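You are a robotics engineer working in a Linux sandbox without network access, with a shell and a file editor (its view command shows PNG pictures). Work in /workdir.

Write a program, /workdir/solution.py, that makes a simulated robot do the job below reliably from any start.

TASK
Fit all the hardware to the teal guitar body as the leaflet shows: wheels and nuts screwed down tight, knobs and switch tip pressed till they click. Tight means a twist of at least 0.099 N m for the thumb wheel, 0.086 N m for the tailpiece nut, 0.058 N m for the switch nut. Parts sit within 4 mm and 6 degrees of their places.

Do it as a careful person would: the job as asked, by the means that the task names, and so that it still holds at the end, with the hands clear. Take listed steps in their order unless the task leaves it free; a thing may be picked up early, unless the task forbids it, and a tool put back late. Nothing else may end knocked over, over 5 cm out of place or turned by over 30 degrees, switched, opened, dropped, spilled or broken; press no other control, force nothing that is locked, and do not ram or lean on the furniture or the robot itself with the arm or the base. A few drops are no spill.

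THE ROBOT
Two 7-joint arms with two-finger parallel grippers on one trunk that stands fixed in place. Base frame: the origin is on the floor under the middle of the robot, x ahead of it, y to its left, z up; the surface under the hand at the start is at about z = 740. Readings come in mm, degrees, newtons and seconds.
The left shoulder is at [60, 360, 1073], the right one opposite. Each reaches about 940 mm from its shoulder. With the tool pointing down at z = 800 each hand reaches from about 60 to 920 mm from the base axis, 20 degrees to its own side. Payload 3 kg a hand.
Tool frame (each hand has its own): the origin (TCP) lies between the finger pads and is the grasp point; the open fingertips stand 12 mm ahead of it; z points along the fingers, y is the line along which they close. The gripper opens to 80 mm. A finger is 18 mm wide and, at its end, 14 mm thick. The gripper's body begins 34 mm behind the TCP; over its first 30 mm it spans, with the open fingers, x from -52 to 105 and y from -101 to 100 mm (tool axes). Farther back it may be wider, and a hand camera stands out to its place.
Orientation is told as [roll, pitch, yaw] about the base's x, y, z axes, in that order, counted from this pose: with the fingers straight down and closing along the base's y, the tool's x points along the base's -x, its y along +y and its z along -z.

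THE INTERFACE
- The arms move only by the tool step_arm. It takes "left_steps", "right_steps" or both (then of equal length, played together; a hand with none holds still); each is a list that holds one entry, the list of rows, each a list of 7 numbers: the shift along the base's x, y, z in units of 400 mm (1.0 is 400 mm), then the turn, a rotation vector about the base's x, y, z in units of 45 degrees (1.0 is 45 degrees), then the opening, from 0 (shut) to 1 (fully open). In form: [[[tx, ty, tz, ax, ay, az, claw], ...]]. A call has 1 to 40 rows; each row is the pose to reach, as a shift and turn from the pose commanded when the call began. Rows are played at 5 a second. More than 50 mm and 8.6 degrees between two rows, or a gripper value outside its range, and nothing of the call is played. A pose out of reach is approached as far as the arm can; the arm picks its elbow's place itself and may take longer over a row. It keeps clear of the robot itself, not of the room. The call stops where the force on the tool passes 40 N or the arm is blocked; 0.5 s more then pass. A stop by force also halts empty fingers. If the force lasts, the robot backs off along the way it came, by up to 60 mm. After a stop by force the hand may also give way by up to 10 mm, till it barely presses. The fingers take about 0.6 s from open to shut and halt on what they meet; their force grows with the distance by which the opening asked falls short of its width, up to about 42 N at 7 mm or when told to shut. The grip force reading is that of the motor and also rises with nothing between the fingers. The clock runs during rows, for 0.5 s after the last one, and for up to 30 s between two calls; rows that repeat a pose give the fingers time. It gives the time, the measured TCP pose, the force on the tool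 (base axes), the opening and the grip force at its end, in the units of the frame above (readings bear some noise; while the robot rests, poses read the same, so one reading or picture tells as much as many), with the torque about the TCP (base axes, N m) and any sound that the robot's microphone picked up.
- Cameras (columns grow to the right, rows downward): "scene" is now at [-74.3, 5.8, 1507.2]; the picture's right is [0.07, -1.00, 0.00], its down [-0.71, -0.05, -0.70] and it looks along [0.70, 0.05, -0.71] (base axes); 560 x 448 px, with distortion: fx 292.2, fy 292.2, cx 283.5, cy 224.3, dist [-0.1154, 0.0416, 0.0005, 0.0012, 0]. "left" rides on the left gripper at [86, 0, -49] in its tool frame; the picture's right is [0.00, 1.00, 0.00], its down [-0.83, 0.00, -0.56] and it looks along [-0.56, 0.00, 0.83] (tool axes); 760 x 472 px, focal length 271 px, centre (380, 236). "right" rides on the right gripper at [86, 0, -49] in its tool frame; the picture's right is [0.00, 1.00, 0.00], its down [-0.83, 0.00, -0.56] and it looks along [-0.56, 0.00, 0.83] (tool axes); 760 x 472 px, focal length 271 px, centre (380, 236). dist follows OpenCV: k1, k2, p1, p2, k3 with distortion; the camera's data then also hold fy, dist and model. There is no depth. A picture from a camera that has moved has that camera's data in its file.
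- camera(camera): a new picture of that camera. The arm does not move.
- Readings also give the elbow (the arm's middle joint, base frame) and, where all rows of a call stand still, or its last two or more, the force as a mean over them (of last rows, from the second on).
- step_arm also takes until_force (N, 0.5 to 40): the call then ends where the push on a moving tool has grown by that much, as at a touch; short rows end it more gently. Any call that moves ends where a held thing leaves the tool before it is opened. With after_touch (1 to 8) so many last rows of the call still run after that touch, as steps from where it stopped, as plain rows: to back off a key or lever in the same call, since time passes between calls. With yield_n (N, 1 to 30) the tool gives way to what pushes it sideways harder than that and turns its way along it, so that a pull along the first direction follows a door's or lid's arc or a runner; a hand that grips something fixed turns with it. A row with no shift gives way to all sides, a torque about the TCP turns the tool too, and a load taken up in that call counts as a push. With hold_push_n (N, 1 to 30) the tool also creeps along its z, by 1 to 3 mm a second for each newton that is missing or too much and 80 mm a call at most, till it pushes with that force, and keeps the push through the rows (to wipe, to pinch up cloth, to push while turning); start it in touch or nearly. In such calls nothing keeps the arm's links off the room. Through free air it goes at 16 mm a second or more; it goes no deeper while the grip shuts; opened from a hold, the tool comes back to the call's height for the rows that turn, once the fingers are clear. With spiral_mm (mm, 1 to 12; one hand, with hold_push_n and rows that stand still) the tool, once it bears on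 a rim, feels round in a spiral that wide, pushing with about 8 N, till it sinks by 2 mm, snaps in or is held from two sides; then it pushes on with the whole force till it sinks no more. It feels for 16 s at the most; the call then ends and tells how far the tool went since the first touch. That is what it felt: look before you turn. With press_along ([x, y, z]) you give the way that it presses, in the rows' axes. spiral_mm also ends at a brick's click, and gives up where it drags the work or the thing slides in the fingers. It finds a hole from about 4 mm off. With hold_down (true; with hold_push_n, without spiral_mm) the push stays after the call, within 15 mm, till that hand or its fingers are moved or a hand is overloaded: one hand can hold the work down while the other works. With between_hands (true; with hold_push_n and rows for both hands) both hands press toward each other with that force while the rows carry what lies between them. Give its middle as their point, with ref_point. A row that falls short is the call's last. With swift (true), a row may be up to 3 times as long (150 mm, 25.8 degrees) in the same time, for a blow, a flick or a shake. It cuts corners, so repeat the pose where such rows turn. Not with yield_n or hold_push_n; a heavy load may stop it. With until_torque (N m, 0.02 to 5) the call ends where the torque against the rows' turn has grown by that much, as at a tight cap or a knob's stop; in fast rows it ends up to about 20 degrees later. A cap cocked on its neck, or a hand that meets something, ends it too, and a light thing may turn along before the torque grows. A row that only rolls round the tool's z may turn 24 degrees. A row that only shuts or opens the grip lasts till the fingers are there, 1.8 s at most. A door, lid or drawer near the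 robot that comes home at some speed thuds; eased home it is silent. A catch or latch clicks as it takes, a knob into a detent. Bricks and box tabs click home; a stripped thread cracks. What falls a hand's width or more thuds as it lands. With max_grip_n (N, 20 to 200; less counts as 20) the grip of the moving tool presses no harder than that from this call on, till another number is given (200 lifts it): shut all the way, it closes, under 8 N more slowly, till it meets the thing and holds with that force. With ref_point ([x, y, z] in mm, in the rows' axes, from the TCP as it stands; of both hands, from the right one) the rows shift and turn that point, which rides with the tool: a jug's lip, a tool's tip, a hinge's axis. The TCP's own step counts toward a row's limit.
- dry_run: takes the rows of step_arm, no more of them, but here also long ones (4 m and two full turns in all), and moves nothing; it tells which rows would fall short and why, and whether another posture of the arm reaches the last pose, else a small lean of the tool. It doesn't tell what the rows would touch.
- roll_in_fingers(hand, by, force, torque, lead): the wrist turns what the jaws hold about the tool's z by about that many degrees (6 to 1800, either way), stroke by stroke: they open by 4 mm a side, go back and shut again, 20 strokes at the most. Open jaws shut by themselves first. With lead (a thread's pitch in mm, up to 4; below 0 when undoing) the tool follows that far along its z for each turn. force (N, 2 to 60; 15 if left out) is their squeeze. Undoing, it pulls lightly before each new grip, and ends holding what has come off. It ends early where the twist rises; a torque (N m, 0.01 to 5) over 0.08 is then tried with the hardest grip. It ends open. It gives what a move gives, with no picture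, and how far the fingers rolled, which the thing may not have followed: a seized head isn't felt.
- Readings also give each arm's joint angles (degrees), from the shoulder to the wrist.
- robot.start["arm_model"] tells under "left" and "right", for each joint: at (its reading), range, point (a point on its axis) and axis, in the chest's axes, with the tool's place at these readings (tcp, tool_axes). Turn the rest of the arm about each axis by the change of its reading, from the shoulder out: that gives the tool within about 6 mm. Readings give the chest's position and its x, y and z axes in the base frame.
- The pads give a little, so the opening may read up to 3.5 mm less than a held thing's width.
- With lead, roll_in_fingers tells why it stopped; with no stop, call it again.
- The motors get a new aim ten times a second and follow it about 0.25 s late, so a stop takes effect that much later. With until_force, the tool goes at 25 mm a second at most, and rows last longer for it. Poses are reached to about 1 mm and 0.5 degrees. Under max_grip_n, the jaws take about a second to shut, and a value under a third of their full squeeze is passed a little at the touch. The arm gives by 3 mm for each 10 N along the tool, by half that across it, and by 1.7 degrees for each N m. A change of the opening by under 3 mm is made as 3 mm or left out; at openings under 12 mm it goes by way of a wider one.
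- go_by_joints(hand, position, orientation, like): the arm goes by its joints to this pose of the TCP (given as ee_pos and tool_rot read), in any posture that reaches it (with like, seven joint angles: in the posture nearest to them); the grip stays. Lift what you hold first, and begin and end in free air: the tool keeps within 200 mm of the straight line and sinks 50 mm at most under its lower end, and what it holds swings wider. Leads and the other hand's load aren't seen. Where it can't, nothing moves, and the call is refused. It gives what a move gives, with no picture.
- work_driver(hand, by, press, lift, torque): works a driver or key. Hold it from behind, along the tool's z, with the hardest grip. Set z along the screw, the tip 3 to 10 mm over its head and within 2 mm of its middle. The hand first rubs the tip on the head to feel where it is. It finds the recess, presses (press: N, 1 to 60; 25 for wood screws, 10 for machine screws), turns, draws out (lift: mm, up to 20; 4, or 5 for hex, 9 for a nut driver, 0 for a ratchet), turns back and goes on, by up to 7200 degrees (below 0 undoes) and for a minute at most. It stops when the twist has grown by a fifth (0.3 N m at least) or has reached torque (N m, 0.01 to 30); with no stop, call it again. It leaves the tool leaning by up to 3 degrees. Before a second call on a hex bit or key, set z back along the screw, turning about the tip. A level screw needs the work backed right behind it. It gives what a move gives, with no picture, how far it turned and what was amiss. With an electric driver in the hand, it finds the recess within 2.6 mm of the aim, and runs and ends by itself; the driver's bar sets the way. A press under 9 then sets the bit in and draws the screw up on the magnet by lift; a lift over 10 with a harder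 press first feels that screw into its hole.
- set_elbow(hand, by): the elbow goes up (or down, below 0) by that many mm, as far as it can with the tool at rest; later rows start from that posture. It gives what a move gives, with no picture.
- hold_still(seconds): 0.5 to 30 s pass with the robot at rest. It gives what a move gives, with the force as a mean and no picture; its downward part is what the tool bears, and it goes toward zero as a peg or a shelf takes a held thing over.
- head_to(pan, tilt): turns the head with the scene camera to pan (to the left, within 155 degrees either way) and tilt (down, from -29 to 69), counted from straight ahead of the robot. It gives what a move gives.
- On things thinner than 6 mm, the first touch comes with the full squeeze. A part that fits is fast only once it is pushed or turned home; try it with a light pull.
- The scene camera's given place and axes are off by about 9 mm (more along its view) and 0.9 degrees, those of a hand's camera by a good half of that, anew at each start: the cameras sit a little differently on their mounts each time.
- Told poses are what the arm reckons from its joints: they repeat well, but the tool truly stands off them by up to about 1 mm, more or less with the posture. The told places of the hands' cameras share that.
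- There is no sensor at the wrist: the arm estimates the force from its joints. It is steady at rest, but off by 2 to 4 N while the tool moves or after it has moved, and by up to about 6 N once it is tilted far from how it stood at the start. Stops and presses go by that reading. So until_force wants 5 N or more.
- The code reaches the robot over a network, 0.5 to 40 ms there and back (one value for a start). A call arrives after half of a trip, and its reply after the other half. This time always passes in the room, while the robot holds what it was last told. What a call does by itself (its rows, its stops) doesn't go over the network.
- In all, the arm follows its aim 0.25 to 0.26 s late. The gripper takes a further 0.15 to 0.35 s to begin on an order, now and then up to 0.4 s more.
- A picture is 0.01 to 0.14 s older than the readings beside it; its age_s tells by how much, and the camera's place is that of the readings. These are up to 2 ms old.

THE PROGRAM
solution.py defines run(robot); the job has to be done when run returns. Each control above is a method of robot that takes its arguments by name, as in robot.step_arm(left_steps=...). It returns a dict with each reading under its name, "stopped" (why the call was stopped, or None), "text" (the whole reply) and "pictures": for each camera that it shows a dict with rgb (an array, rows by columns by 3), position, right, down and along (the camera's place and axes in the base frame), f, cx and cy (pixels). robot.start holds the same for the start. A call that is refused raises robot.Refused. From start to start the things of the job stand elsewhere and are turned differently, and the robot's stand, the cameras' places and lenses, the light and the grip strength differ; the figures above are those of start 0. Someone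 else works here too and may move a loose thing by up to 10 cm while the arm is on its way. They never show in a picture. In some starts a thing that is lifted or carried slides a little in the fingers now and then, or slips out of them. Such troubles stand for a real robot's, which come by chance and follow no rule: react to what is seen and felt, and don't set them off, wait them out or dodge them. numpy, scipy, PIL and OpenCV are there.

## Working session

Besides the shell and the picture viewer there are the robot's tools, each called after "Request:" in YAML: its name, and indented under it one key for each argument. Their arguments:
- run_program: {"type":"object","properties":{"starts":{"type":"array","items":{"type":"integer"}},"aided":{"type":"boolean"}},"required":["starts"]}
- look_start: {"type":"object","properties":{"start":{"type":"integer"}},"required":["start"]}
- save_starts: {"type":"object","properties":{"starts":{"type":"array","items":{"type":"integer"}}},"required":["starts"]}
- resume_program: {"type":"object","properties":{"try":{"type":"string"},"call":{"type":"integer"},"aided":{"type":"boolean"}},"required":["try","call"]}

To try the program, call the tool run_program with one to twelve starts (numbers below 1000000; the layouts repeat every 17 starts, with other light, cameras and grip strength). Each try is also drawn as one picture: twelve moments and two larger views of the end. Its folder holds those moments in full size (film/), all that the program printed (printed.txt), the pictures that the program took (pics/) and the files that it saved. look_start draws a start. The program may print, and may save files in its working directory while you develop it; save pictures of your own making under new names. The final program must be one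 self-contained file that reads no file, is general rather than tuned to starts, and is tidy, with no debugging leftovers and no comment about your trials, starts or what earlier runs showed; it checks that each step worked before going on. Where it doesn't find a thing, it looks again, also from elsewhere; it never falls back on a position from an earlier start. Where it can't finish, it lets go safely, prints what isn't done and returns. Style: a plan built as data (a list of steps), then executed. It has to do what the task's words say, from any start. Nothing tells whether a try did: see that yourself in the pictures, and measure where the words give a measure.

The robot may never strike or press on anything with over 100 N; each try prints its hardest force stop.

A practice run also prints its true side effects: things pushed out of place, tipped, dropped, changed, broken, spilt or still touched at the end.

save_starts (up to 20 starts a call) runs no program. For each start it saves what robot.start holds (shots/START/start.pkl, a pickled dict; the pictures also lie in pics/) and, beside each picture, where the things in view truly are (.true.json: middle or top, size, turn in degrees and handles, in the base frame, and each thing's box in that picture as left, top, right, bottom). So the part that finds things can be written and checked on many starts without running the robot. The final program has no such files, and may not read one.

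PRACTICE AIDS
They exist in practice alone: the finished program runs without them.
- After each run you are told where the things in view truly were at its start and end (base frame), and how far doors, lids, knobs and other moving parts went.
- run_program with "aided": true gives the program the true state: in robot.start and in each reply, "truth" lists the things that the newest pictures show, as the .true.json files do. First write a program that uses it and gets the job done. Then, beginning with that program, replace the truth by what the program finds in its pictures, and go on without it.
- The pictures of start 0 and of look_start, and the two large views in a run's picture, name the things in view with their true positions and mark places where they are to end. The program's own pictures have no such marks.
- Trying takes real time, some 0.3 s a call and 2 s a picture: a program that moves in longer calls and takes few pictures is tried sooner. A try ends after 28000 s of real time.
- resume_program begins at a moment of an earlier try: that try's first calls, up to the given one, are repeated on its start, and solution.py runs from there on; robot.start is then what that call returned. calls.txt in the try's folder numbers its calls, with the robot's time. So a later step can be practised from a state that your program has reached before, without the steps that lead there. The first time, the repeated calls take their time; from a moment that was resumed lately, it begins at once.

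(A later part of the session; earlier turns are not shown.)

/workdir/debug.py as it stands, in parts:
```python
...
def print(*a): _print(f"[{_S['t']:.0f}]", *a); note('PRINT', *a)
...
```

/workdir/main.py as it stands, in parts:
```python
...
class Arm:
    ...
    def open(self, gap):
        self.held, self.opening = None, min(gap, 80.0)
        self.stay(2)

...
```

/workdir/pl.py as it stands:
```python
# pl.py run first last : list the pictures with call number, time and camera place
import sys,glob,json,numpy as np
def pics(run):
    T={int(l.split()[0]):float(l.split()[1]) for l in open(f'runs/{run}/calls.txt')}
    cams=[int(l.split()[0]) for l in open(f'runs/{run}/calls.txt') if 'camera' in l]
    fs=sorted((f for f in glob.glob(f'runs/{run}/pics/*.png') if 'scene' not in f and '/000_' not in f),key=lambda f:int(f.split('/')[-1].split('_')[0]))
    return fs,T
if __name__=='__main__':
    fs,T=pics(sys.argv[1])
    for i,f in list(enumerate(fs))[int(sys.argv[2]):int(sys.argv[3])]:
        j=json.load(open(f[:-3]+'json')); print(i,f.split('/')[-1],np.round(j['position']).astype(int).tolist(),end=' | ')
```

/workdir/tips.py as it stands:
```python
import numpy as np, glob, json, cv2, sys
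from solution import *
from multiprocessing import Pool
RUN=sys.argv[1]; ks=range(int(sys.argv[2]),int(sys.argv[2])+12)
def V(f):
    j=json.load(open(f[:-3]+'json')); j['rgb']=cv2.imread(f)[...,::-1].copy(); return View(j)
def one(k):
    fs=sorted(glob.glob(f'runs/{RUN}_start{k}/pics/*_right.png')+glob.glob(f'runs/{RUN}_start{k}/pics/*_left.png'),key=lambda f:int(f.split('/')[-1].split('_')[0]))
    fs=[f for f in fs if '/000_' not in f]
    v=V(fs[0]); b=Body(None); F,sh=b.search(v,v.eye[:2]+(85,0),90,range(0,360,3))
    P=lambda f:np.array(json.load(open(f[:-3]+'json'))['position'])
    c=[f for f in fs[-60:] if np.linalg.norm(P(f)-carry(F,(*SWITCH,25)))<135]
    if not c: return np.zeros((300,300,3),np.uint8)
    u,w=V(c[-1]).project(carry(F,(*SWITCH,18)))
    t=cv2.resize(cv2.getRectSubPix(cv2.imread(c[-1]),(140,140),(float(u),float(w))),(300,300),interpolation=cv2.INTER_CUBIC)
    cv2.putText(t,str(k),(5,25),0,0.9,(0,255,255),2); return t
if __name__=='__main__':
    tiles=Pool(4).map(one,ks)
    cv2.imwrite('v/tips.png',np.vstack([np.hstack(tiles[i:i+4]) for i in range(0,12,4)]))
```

View /workdir/v/tips.png

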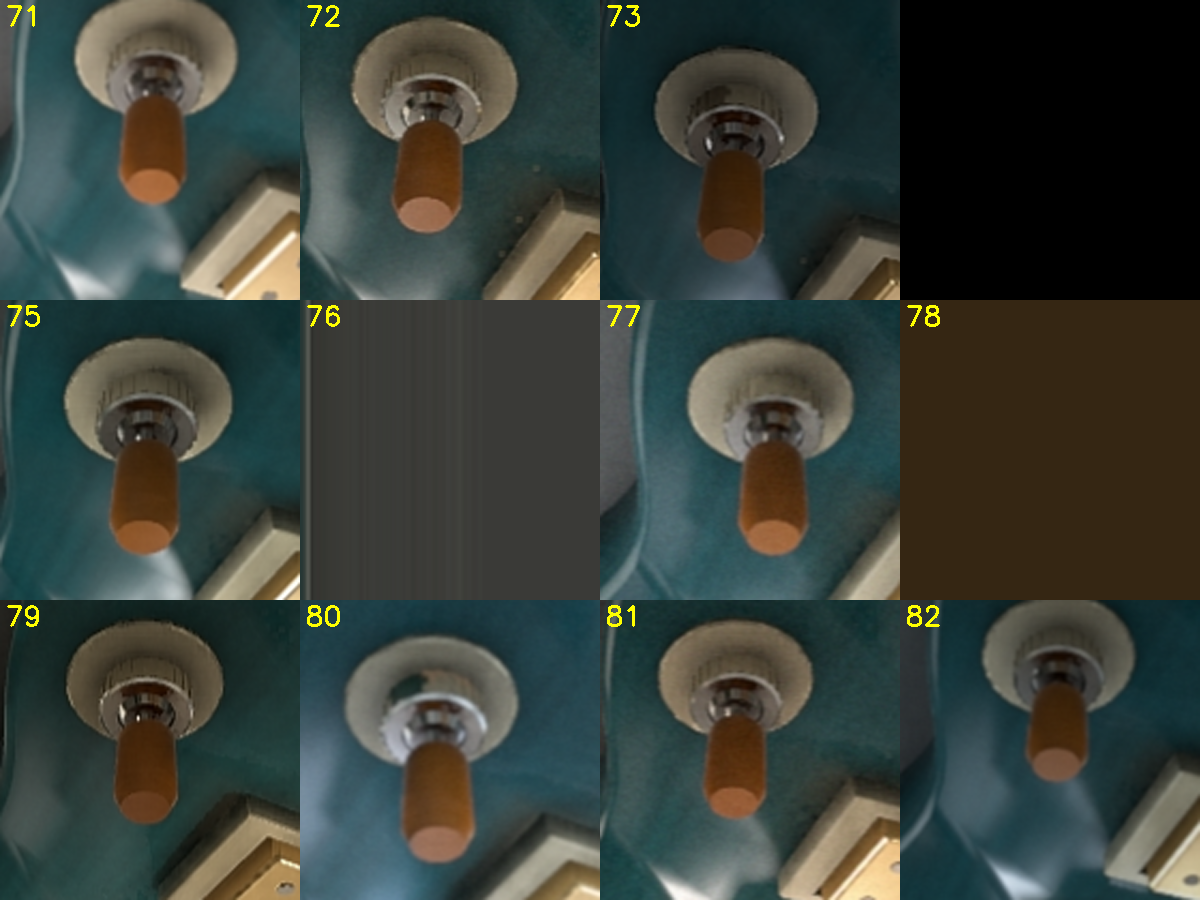

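```bash
cd /workdir; cat debug.py; cat build.sh final.py; cat src/00_head.py
```

```text
# ---- development only ----
import json as _json, time as _time
np.set_printoptions(precision=1, suppress=True, linewidth=250)
SUBSETS = {}
_PLAN = list(PLAN)
_S = {'t0': _time.time(), 't': 0.0, 'n': 0, 'log': None}
def note(*a):
    if _S['log'] is None: _S['log'] = open('log.txt', 'w')
    _S['log'].write(f"[{_S['t']:.0f} #{_S['n']} r{_time.time() - _S['t0']:.0f}] " + ' '.join(f'{x:.2f}' if isinstance(x, float) else str(x) for x in a) + '\n'); _S['log'].flush()
class _Robot:
    def __init__(s, r): s.r = r; s.start = r.start; s.Refused = r.Refused
    def __getattr__(s, name):
        def call(**kw):
            out = getattr(s.r, name)(**kw); _S['n'] += 1; _S['t'] = out.get('t', _S['t'])
            extra = [l for l in out['text'].split('\n') if l.startswith(('heard', 'stopped')) or ('short' in l and name != 'dry_run') or 'first touch' in l]
            if extra: note('   >', name, ' / '.join(extra)[:170])
            for side in ('left', 'right'): _S[side] = out.get(side + '_joint angles', _S.get(side, 0))
            if out.get('truth'): _S['truth'] = out['truth']
            return out
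        return call
_look = Arm.look
def _look2(self):
    import pickle
    v = _look(self); k = _S['k'] = _S.get('k', 0) + 1; job = _S['job']; b = job.bench.body
    cv2.imwrite(f'v{k:03d}.png', np.asarray(v.picture['rgb'])[..., ::-1])
    pickle.dump(dict(pic={a: x for a, x in v.picture.items() if a != 'rgb'}, aim=self.aim, gap=self.gap, mount=self.mount, side=self.side, truth=_S.get('truth'),
                     held=self.held and (self.held.kind.name, self.held.frame), body=b and b.frame, done=[_PLAN.index(st) for st in _PLAN if st not in job.to_do]), open(f'v{k:03d}.pkl', 'wb'))
    note('look', k, self.side, self.aim, np.round(_S.get(self.side, 0)).astype(int))
    return v
Arm.look = _look2
_init = Job.__init__
def _init2(self, robot): _init(self, robot); _S['job'] = self; self.to_do = list(_PLAN)
Job.__init__ = _init2
_print = print
def print(*a): _print(f"[{_S['t']:.0f}]", *a); note('PRINT', *a)
_run = run
def run(robot):
    import os, re
    global TRIES
    t0 = _time.time(); note('cwd', os.getcwd())
    m = re.search(r'start(\d+)', os.getcwd())
    if m and int(m[1]) in SUBSETS: PLAN[:] = [PLAN[i] for i in SUBSETS[int(m[1])]]; TRIES = 2
    try: _run(_Robot(robot))
    except Exception:
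        import traceback; print(traceback.format_exc()[-900:])
    note('real', _time.time() - t0)
RESUME = None
def _table(job): return [*KINDS, *_PLAN, job.robot, *job.arms]
def _save(job):
    import pickle
    class P(pickle.Pickler):
        def persistent_id(s, o): return next((i for i, t in enumerate(_table(job)) if t is o), None)
    b = job.bench
    def flat(parts): return [(p.kind, p.frame, p.tilt, p.score) for p in parts]
    def solids(S): return [(s.size, s.frame) for s in S]
    with open(f"state{_S['n']:04d}.pkl", 'wb') as f:
        P(f).dump(dict(frame=b.body.frame, front=b.front, sides=b.sides, upset=job.upset, fixtures=solids(b.fixtures), leaflet=solids([b.leaflet]), stands=solids(b.stand), loose=flat(b.loose),
                       mounts=[a.mount for a in job.arms], to_do=job.to_do, arm=job.arm, done=list(b.body.parts)))
def _load(job):
    import pickle
    class U(pickle.Unpickler):
        def persistent_load(s, i): return _table(job)[i]
    d = U(open(RESUME, 'rb')).load(); b = job.bench
    b.body = Body(d['frame']); b.front = d["front"]; b.sides = d["sides"]; job.upset = d["upset"]; b.fixtures = [Solid(*s) for s in d['fixtures']]; b.leaflet = Solid(*d['leaflet'][0]); b.stand = [Solid(*s) for s in d['stands']]
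    b.loose = [Part(*p) for p in d['loose']]; job.to_do = d['to_do']; job.arm = d['arm']; PLAN[:] = d['to_do']
    for a, m in zip(job.arms, d['mounts']): a.mount = m
    for st in d['done']: b.body.parts[st] = st.kind.solid.placed(st.frame(st.seat))
_survey, _carry = Job.survey, Job.carry_out
Job.survey = lambda self: _load(self) if RESUME else _survey(self)
def _carry2(self, step): _save(self); _carry(self, step)
Job.carry_out = _carry2
FLIPS = {}
class _Flipped(Exception): pass
def _flip(job, step, tilt):
    """Test harness: lays a part on its side / upside down by regrasps, then forgets that."""
    b = job.bench; part = job.find(step.kind, iter(())); job.upset.add(step.kind); b.exchange(part, part.reversed); at = [part.middle]
    def find(kind, searches=None):
        part = min((p for p in b.loose if p.kind is kind), key=lambda p: apart(p.middle, at[0]))
        if part.tilt == 180 - tilt: raise _Flipped
        return part
    def put_down(arm, aim): at[0] = aim[:3]; Job.put_down(job, arm, aim)
    def as_known(part):
        return part.reversed if any(k.kind is part.kind and apart(k.middle, part.middle) < 22 and k.frame[:3, 2] @ part.frame[:3, 2] < -0.5 for k in b.loose) else part
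    job.find, job.put_down, job.which_way_up, b.as_known = find, put_down, lambda p: p, as_known
    try: job.pick_up(step)
    except _Flipped: pass
    del job.find, job.put_down, job.which_way_up, b.as_known
    b.loose = [p for p in b.loose if apart(p.middle, at[0]) > 30]; note('FLIPPED', step.kind.name, tilt); job.look_round(at[0])
def _carry3(self, step):
    import os, re
    global TRIES
    tilt = FLIPS.get((int(re.search(r'start(\d+)', os.getcwd())[1]), _PLAN.index(step))) if FLIPS else None
    if tilt: TRIES = 4; _flip(self, step, tilt)
    _carry2(self, step)
Job.carry_out = _carry3

DROPS = {}
_play = Arm.play
def _play2(self, rows, **o):
    """Test harness: lets go of the part in mid-carry, as a slip would."""
    if self.held and _S.get('drop') and _S.get('carrying') and len(rows) > 3:
        n = max(1, int(_S.pop('drop') * (len(rows) - 1)))
        st = [[*map(float, r), 0.0] for r in rows[:n]] + [[*map(float, r), min(1, (self.gap + 10) / 80)] for r in (list(rows) + [rows[-1]] * 4)[n:n + 4]]
        self.read(self.robot.step_arm(**{f'{self.side}_steps': [st]})); note('DROPPED', self.held.kind.name, self.aim); rows = np.zeros((4, 6))
    return _play(self, rows, **o)
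Arm.play = _play2
_set_in = Job.set_in
def _set_in2(self, arm, step):
    _S['carrying'] = True
    try: _set_in(self, arm, step)
    finally: _S['carrying'] = False
Job.set_in = _set_in2
def _carry4(self, step):
    import os, re
    global TRIES
    k, i = int(re.search(r'start(\d+)', os.getcwd())[1]), _PLAN.index(step)
    if i not in DROPS.get(k, ()): return _carry3(self, step)
    _S['drop'] = np.random.default_rng(100 * k + i).uniform(0.3, 1); TRIES = 6
    try: _carry3(self, step)
    except Trouble as e: print('FAILED', e); self.let_go()
    TRIES = 8
Job.carry_out = _carry4

CASES = {}
class _Skip(Exception): pass
def _stage(job, arm, case, rng):
    b = job.bench; held = arm.held
    if case[0] == 'roll':
        aim = next(b.put_downs(arm, held, arm.aim))[0]; aim = np.r_[aim[:2], TABLE + 100, aim[3], 0]; job.travel(arm, aim)
        ax = arm.tool[:3, 0] * case[1] / 45; rows = [np.r_[0, 0, 0, ax * k / 10] for k in range(1, 11)]
        arm.robot.step_arm(**arm.steps(rows)); arm.opening = 50
        arm.robot.step_arm(**arm.steps(np.zeros((6, 6)))); arm.read(arm.robot.step_arm(**arm.steps([-r for r in rows])))
    elif case[0] == 'at':
        at = carry(b.body.frame, case[1:]); aim = arm.aim.copy(); aim[:3] += at - carry(arm.tool, held.frame[:3, 3]); aim = arm.wind(aim)
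        job.travel(arm, b.above(aim, held)); arm.feel_to(aim); arm.open(arm.gap + 6); job.withdraw(arm)
    else:
        at = carry(b.body.frame, (rng.uniform(-170, 170), rng.uniform(-135, 105), 0)); way = carry(pose(yaw=rng.uniform(0, 360)), (1, 0, 0))
        aim = arm.wind(b.above(np.r_[at - 60 * way, arm.aim[3:]], held)); job.travel(arm, aim); v = rng.uniform(5, 30)
        st = [[*map(float, way * v * k / 400), 0., 0., 0., 0. if k < 2 else min(1, (arm.gap + 10) / 80)] for k in range(1, 6)]
        arm.read(arm.robot.step_arm(**{f'{arm.side}_steps': [st]})); arm.opening = arm.gap; arm.stay(3)
    arm.held = None; note('STAGED', held.kind.name, case, arm.aim)
_run0 = run
def run(robot):
    import os, re
    global TRIES
    k = int(re.search(r'start(\d+)', os.getcwd())[1])
    if k not in CASES: return _run0(robot)
    rng, plan = np.random.default_rng(k + SEED), CASES[k]; TRIES = 7
    for st in _PLAN:
        if st.finish == 'screw': object.__setattr__(st, 'finish', 'rest'); object.__setattr__(st, 'seat', st.start)
    for f in ('start', 'seat'): object.__setattr__(_PLAN[3], f, 15.4 if 1 in dict(plan) else 2.5)
    PLAN[:] = [_PLAN[i] for i, _ in plan]; todo = {_PLAN[i]: list(c) for i, c in plan}
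    def set_in(self, arm, step):
        if not todo[step] or _time.time() - _S['t0'] > 3000: return _set_in(self, arm, step)
        _stage(self, arm, todo[step].pop(0), rng); _S['tries'] = 0; _S['mishap'] = arm.aim[:3]; raise _Skip
    recover = Job.recover
    def recover2(self, step, mishap):
        _S['tries'] = _S.get('tries', 0) + 1
        if _S['tries'] > 4 or _time.time() - _S['t0'] > 3900: raise KeyboardInterrupt
        done = recover(self, step, mishap)
        note('TRUTH', [(t['name'], np.round(t['centre']).tolist(), within(self.bench.body.frame, t['centre']).round().tolist(), t['tilt']) for t in _S.get('truth') or [] if t['name'].endswith(step.kind.name)])
        return done
    def carry_out(self, step):
        pick = Job.pick_up
        while True:
            if _S.get('mishap') is not None:
                def first(s, m=_S.pop('mishap')):
                    del self.pick_up
                    if self.recover(s, m): print('fell into place'); todo[s].clear(); raise _Skip
                    return self.pick_up(s)
                self.pick_up = first
            try: return _carry2(self, step)
            except _Skip:
                if _S.get('mishap') is None: return
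                print('staged', step.kind.name)
            except (Trouble, KeyboardInterrupt) as e: print('FAILED', e); self.let_go(); _S['tries'] = 0; return
    Job.set_in, Job.recover, Job.carry_out = set_in, recover2, carry_out
    _run0(robot)
SEED = 0
R = ('rnd',)
#!/bin/bash
cd /workdir; cat src/*.py > main.py; cat main.py debug.py > solution.py
# main.py without the note() calls -> solution.py
import ast
s=open('/workdir/main.py').read(); L=s.split('\n'); drop=set()
for n in ast.walk(ast.parse(s)):
    if isinstance(n,ast.Expr) and isinstance(n.value,ast.Call) and getattr(n.value.func,'id','')=='note': drop|=set(range(n.lineno-1,n.end_lineno))
out='\n'.join(l for i,l in enumerate(L) if i not in drop).rstrip('\n')+'\n'
compile(out,'solution.py','exec'); assert 'note(' not in out.replace('note_parts(','')
open('/workdir/solution.py','w').write(out); print(len(out.split('\n')),'lines; longest',max(map(len,out.split('\n'))))
"""Fits the hardware to the guitar body as the leaflet shows.

Lengths are in mm, angles in degrees, forces in N and twists in N m.
"""
import contextlib
import copy
import functools
import itertools
from dataclasses import dataclass, replace

import cv2
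import numpy as np
from scipy import ndimage
from scipy.interpolate import CubicSpline
from scipy.spatial.transform import Rotation
```

```bash
cd /workdir && python3 pl.py 032_start74 28 110; echo; python3 - <<'E'
import cv2,json,numpy as np,glob
from tips import *
E
```

```text
28 448_right.png [273, -328, 860] | 29 463_left.png [420, 24, 972] | 30 469_right.png [335, -32, 971] | 31 473_right.png [428, -117, 972] | 32 477_right.png [332, -171, 973] | 33 482_right.png [387, 118, 886] | 34 486_right.png [360, 22, 886] | 35 490_right.png [263, -174, 980] | 36 494_right.png [353, -272, 969] | 37 499_right.png [366, -297, 894] | 38 514_right.png [224, -221, 980] | 39 518_right.png [314, -320, 970] | 40 523_right.png [267, -288, 858] | 41 530_right.png [388, 106, 901] | 42 541_right.png [387, 119, 885] | 43 559_left.png [278, 228, 979] | 44 564_left.png [368, 128, 969] | 45 568_left.png [421, 24, 973] | 46 574_right.png [335, -31, 972] | 47 578_right.png [429, -117, 972] | 48 582_right.png [332, -172, 972] | 49 586_right.png [388, 118, 886] | 50 590_right.png [360, 21, 887] | 51 597_left.png [330, 101, 979] | 52 601_left.png [421, 2, 969] | 53 606_left.png [315, 222, 844] | 54 618_left.png [362, 256, 980] | 55 622_left.png [453, 155, 969] | 56 628_left.png [506, 224, 894] | 57 645_left.png [279, 227, 979] | 58 649_left.png [369, 129, 970] | 59 653_left.png [421, 22, 972] | 60 660_right.png [335, -32, 971] | 61 664_right.png [429, -117, 972] | 62 668_right.png [332, -173, 973] | 63 672_right.png [388, 119, 886] | 64 676_right.png [360, 21, 887] | 65 682_left.png [334, 283, 979] | 66 686_left.png [425, 184, 969] | 67 691_left.png [318, 220, 844] | 68 704_left.png [250, 229, 980] | 69 708_left.png [339, 128, 970] | 70 715_right.png [324, 186, 894] | 71 728_left.png [420, 22,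 972] | 72 734_right.png [334, -34, 972] | 73 738_right.png [428, -117, 972] | 74 742_right.png [333, -171, 972] | 75 746_right.png [387, 117, 887] | 76 750_right.png [360, 20, 886] | 77 756_left.png [314, 236, 979] | 78 760_left.png [403, 137, 970] | 79 765_left.png [278, 231, 843] | 80 773_left.png [398, 126, 886] | 81 783_left.png [397, 125, 885] | 82 797_left.png [279, 228, 980] | 83 801_left.png [369, 128, 970] | 84 805_left.png [420, 22, 972] | 85 811_right.png [335, -32, 972] | 86 815_right.png [428, -117, 972] | 87 820_right.png [332, -173, 973] | 88 824_right.png [386, 117, 885] | 89 828_right.png [361, 21, 886] | 90 834_left.png [330, 100, 979] | 91 838_left.png [420, 3, 969] | 92 843_left.png [313, 222, 843] | 93 855_left.png [222, 229, 980] | 94 859_left.png [312, 129, 970] | 95 913_left.png [421, 23, 971] | 96 919_right.png [336, -32, 972] | 97 923_right.png [428, -118, 973] | 98 927_right.png [333, -172, 972] | 99 931_right.png [387, 119, 886] | 100 935_right.png [360, 21, 886] | 101 939_right.png [220, -510, 980] | 102 943_right.png [310, -609, 969] | 103 949_right.png [297, 188, 894] | 104 1249_left.png [244, 336, 980] | 105 1253_left.png [312, 240, 970] | Traceback (most recent call last):
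  File "<stdin>", line 2, in <module>
  File "/workdir/tips.py", line 4, in <module>
    RUN=sys.argv[1]; ks=range(int(sys.argv[2]),int(sys.argv[2])+12)
        ~~~~~~~~^^^
IndexError: list index out of range
```

```bash
cd /workdir && cat > mont.py <<'E'
import sys,cv2,numpy as np,json
from pl import pics
run=sys.argv[1]; ids=[int(a) for a in sys.argv[2:]]
fs,T=pics(run); tiles=[]
for i in ids:
    im=cv2.imread(fs[i]); t=cv2.resize(im[60:420,160:600],(440,360)); cv2.putText(t,f'{i} '+fs[i].split('/')[-1][:-4],(5,22),0,0.7,(0,255,255),2); tiles.append(t)
while len(tiles)%4: tiles.append(np.zeros_like(tiles[0]))
cv2.imwrite('v/m.png',np.vstack([np.hstack(tiles[i:i+4]) for i in range(0,len(tiles),4)]))
E
python3 mont.py 032_start74 28 35 37 38 40 41 42 43 53 54 56 57 65 67 68 70
```

```text
(no output)
```

View /workdir/v/m.png

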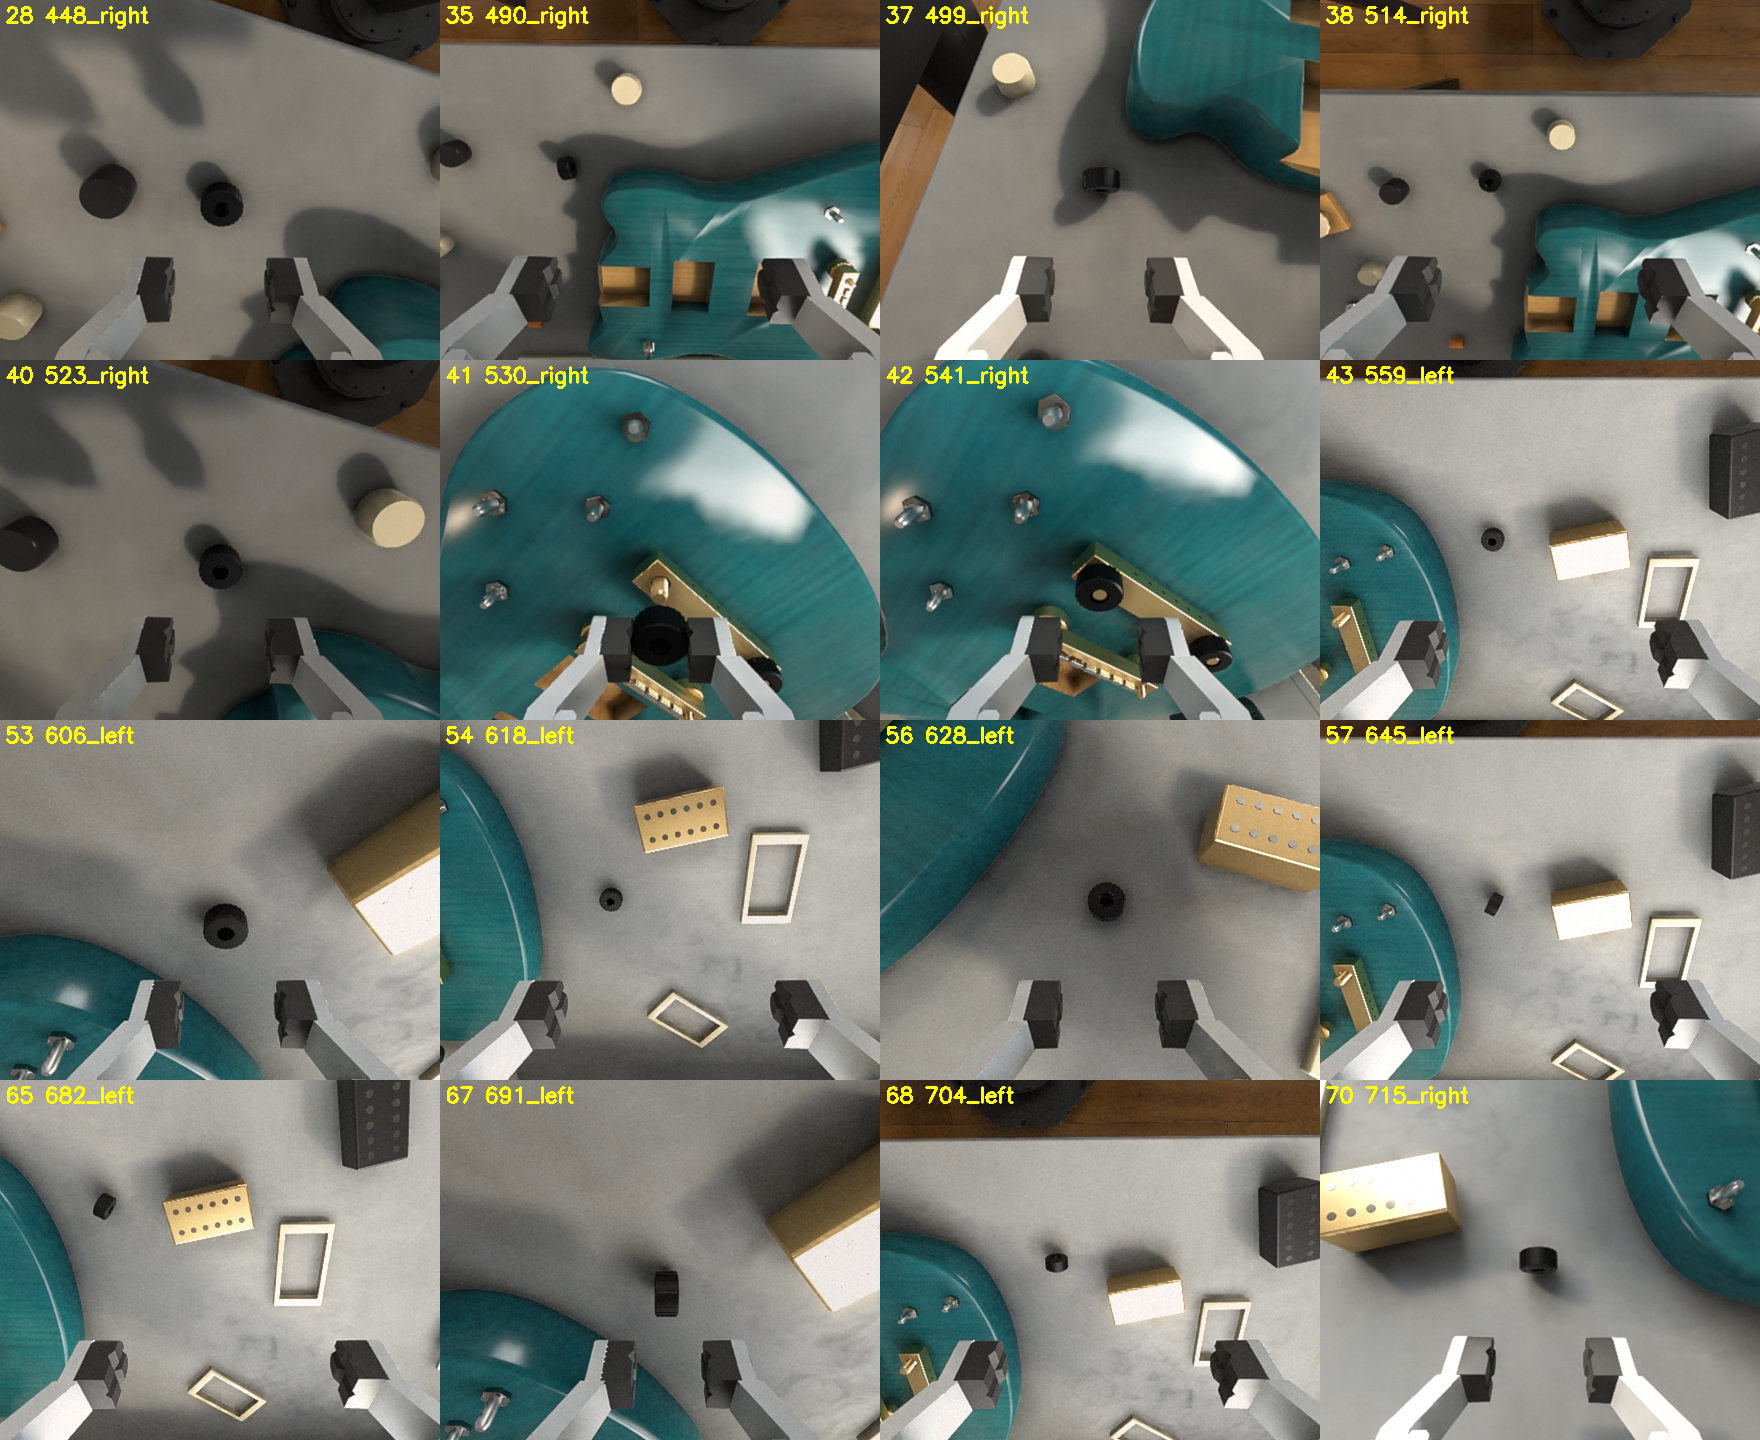

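```bash
cd /workdir && python3 - <<'E'
import itertools
L=[l.split() for l in open('runs/032_start74/calls.txt')]
out=[]
for name,g in itertools.groupby(L[700:],key=lambda l:l[3]):
    g=list(g); out.append(f"{g[0][0]}:{name[:4]}x{len(g)}@{float(g[-1][1]):.0f}")
print(' '.join(out))
E
python3 mont.py 032_start74 70 77 79 81 82 92 93 94 103 104 105 101; cat src/10_geometry.py | sed -n 1,90p
```

```text
701:stepx2@1146 703:camex1@1146 704:dry_x1@1149 705:stepx3@1154 708:camex1@1154 709:stepx3@1160 712:dry_x1@1160 713:stepx2@1162 715:camex1@1162 716:stepx6@1174 722:dry_x1@1174 723:stepx2@1176 725:camex1@1176 726:stepx5@1186 731:dry_x1@1186 732:stepx4@1196 736:dry_x1@1196 737:stepx2@1198 739:camex1@1198 740:dry_x1@1198 741:stepx2@1200 743:camex1@1200 744:dry_x1@1203 745:stepx2@1205 747:camex1@1205 748:dry_x1@1205 749:stepx1@1209 750:dry_x1@1209 751:stepx2@1214 753:camex1@1214 754:dry_x1@1214 755:stepx2@1217 757:camex1@1217 758:dry_x1@1217 759:stepx2@1219 761:camex1@1219 762:dry_x1@1234 763:stepx2@1236 765:camex1@1236 766:dry_x1@1236 767:stepx2@1240 769:camex1@1240 770:dry_x1@1240 771:stepx1@1244 772:dry_x1@1244 773:stepx2@1248 775:camex1@1248 776:dry_x1@1248 777:stepx2@1250 779:camex1@1250 780:dry_x1@1257 781:stepx3@1262 784:camex1@1262 785:stepx3@1267 788:dry_x1@1267 789:stepx4@1276 793:dry_x1@1276 794:stepx2@1279 796:camex1@1279 797:dry_x1@1279 798:stepx2@1281 800:camex1@1281 801:dry_x1@1287 802:stepx1@1290 803:dry_x22@1292 825:stepx1@1292 826:go_bx1@1298 827:dry_x24@1299 851:stepx2@1304 853:camex1@1304 854:dry_x1@1304 855:stepx1@1308 856:dry_x1@1308 857:stepx2@1314 859:camex1@1314 860:dry_x1@1314 861:stepx2@1316 863:camex1@1316 864:dry_x1@1316 865:stepx2@1318 867:camex1@1318 868:dry_x1@1330 869:stepx2@1335 871:camex1@1335 872:dry_x1@1335 873:stepx2@1338 875:camex1@1338 876:dry_x1@1338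 877:stepx2@1343 879:camex1@1343 880:dry_x1@1343 881:stepx2@1345 883:camex1@1345 884:dry_x1@1351 885:stepx3@1360 888:camex1@1360 889:stepx3@1367 892:dry_x22@1368 914:stepx1@1369 915:dry_x48@1371 963:stepx1@1372 964:dry_x52@1374 1016:stepx1@1375 1017:dry_x52@1378 1069:stepx1@1378 1070:dry_x49@1381 1119:stepx1@1381 1120:dry_x49@1384 1169:stepx1@1385 1170:go_bx1@1388 1171:dry_x1@1388 1172:stepx5@1406 1177:dry_x1@1406 1178:stepx2@1415 1180:dry_x1@1415 1181:stepx2@1418 1183:camex1@1418 1184:dry_x1@1418 1185:stepx2@1420 1187:camex1@1420 1188:dry_x1@1424 1189:stepx1@1426
# ---------------------------------------------------------------------------------------------
# Poses and solids
# ---------------------------------------------------------------------------------------------


def pose(at=(0, 0, 0), yaw=0.0, pitch=0.0):
    """The 4 x 4 pose at a point, pitched about y and then turned about z."""
    cy, sy = np.cos(np.radians(yaw)), np.sin(np.radians(yaw))
    cp, sp = np.cos(np.radians(pitch)), np.sin(np.radians(pitch))
    return np.array([[cy * cp, -sy, cy * sp, at[0]], [sy * cp, cy, sy * sp, at[1]],
                     [-sp, 0, cp, at[2]], [0, 0, 0, 1.0]])


def nudge(step):
    """The pose of a shift and a rotation vector."""
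    result = pose(step[:3])
    result[:3, :3] = Rotation.from_rotvec(step[3:6], degrees=True).as_matrix()
    return result


def tool_pose(aim):
    """The tool's pose at an aim (x, y, z, yaw, pitch). A positive pitch raises the camera's side."""
    return pose(aim[:3], *aim[3:]) * (-1, 1, -1, 1)


def aim_of(tool):
    return np.r_[tool[:3, 3], heading(tool), np.degrees(np.arctan2(tool[2, 0], -tool[2, 2]))]


def between(aims, stride, swing):
    """The stations after the first aim, at most a stride and a swing apart, along straight legs."""
    stations = []
    for a, b in zip(aims, aims[1:]):
        count = int(max(np.linalg.norm((b - a)[:3]) / stride, np.linalg.norm((b - a)[3:]) / swing)) + 1
        stations += list(np.linspace(a, b, count + 1)[1:])
    return stations


def carry(frame, points):
    """Points given in a frame, told in its parent."""
    return np.asarray(points, float) @ frame[:3, :3].T + frame[:3, 3]


def within(frame, points):
    """Points given in a frame's parent, told in the frame."""
    return (np.asarray(points, float) - frame[:3, 3]) @ frame[:3, :3]


def heading(frame):
    return np.degrees(np.arctan2(-frame[0, 1], frame[1, 1]))


def wrap(angle, period=360.0):
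    return (angle + period / 2) % period - period / 2


def apart(a, b):
    """The level distance between two points."""
    return float(np.hypot(a[0] - b[0], a[1] - b[1]))


def line(a, b, spacing=3.0):
    """Points along a straight edge, and its direction at each."""
    a, b = np.asarray(a, float), np.asarray(b, float)
    length = np.linalg.norm(b - a)
    count = max(2, round(length / spacing))
    share = (np.arange(count)[:, None] + 0.5) / count
    return np.hstack([a + (b - a) * share, np.tile((b - a) / length, (count, 1))])


def circle(x, y, z, radius):
    turn = np.linspace(0, 2 * np.pi, max(10, round(2.6 * radius)), endpoint=False)
    cos, sin = np.cos(turn), np.sin(turn)
    return np.c_[x + radius * cos, y + radius * sin, z + 0 * cos, -sin, cos, 0 * cos]


def rectangle(x, y, z, length, width, spacing=3.0):
    corners = [(x + a * length / 2, y + b * width / 2, z) for a, b in ((-1, -1), (1, -1), (1, 1), (-1, 1))]
    return np.vstack([line(corners[i - 1], corners[i], spacing) for i in range(4)])


def loop(corners, spacing=2.5):
    """Points evenly spread round a closed polygon, and its direction at each."""
    sides = np.roll(corners, -1, axis=0) - corners
    lengths = np.linalg.norm(sides, axis=1)
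    starts = np.cumsum(lengths) - lengths
    stations = np.arange(spacing / 2, lengths.sum(), spacing)
    side = np.searchsorted(starts, stations, side='right') - 1
    ways = sides[side] / lengths[side, None]
    return np.hstack([corners[side] + ways * (stations - starts[side])[:, None], ways])
```

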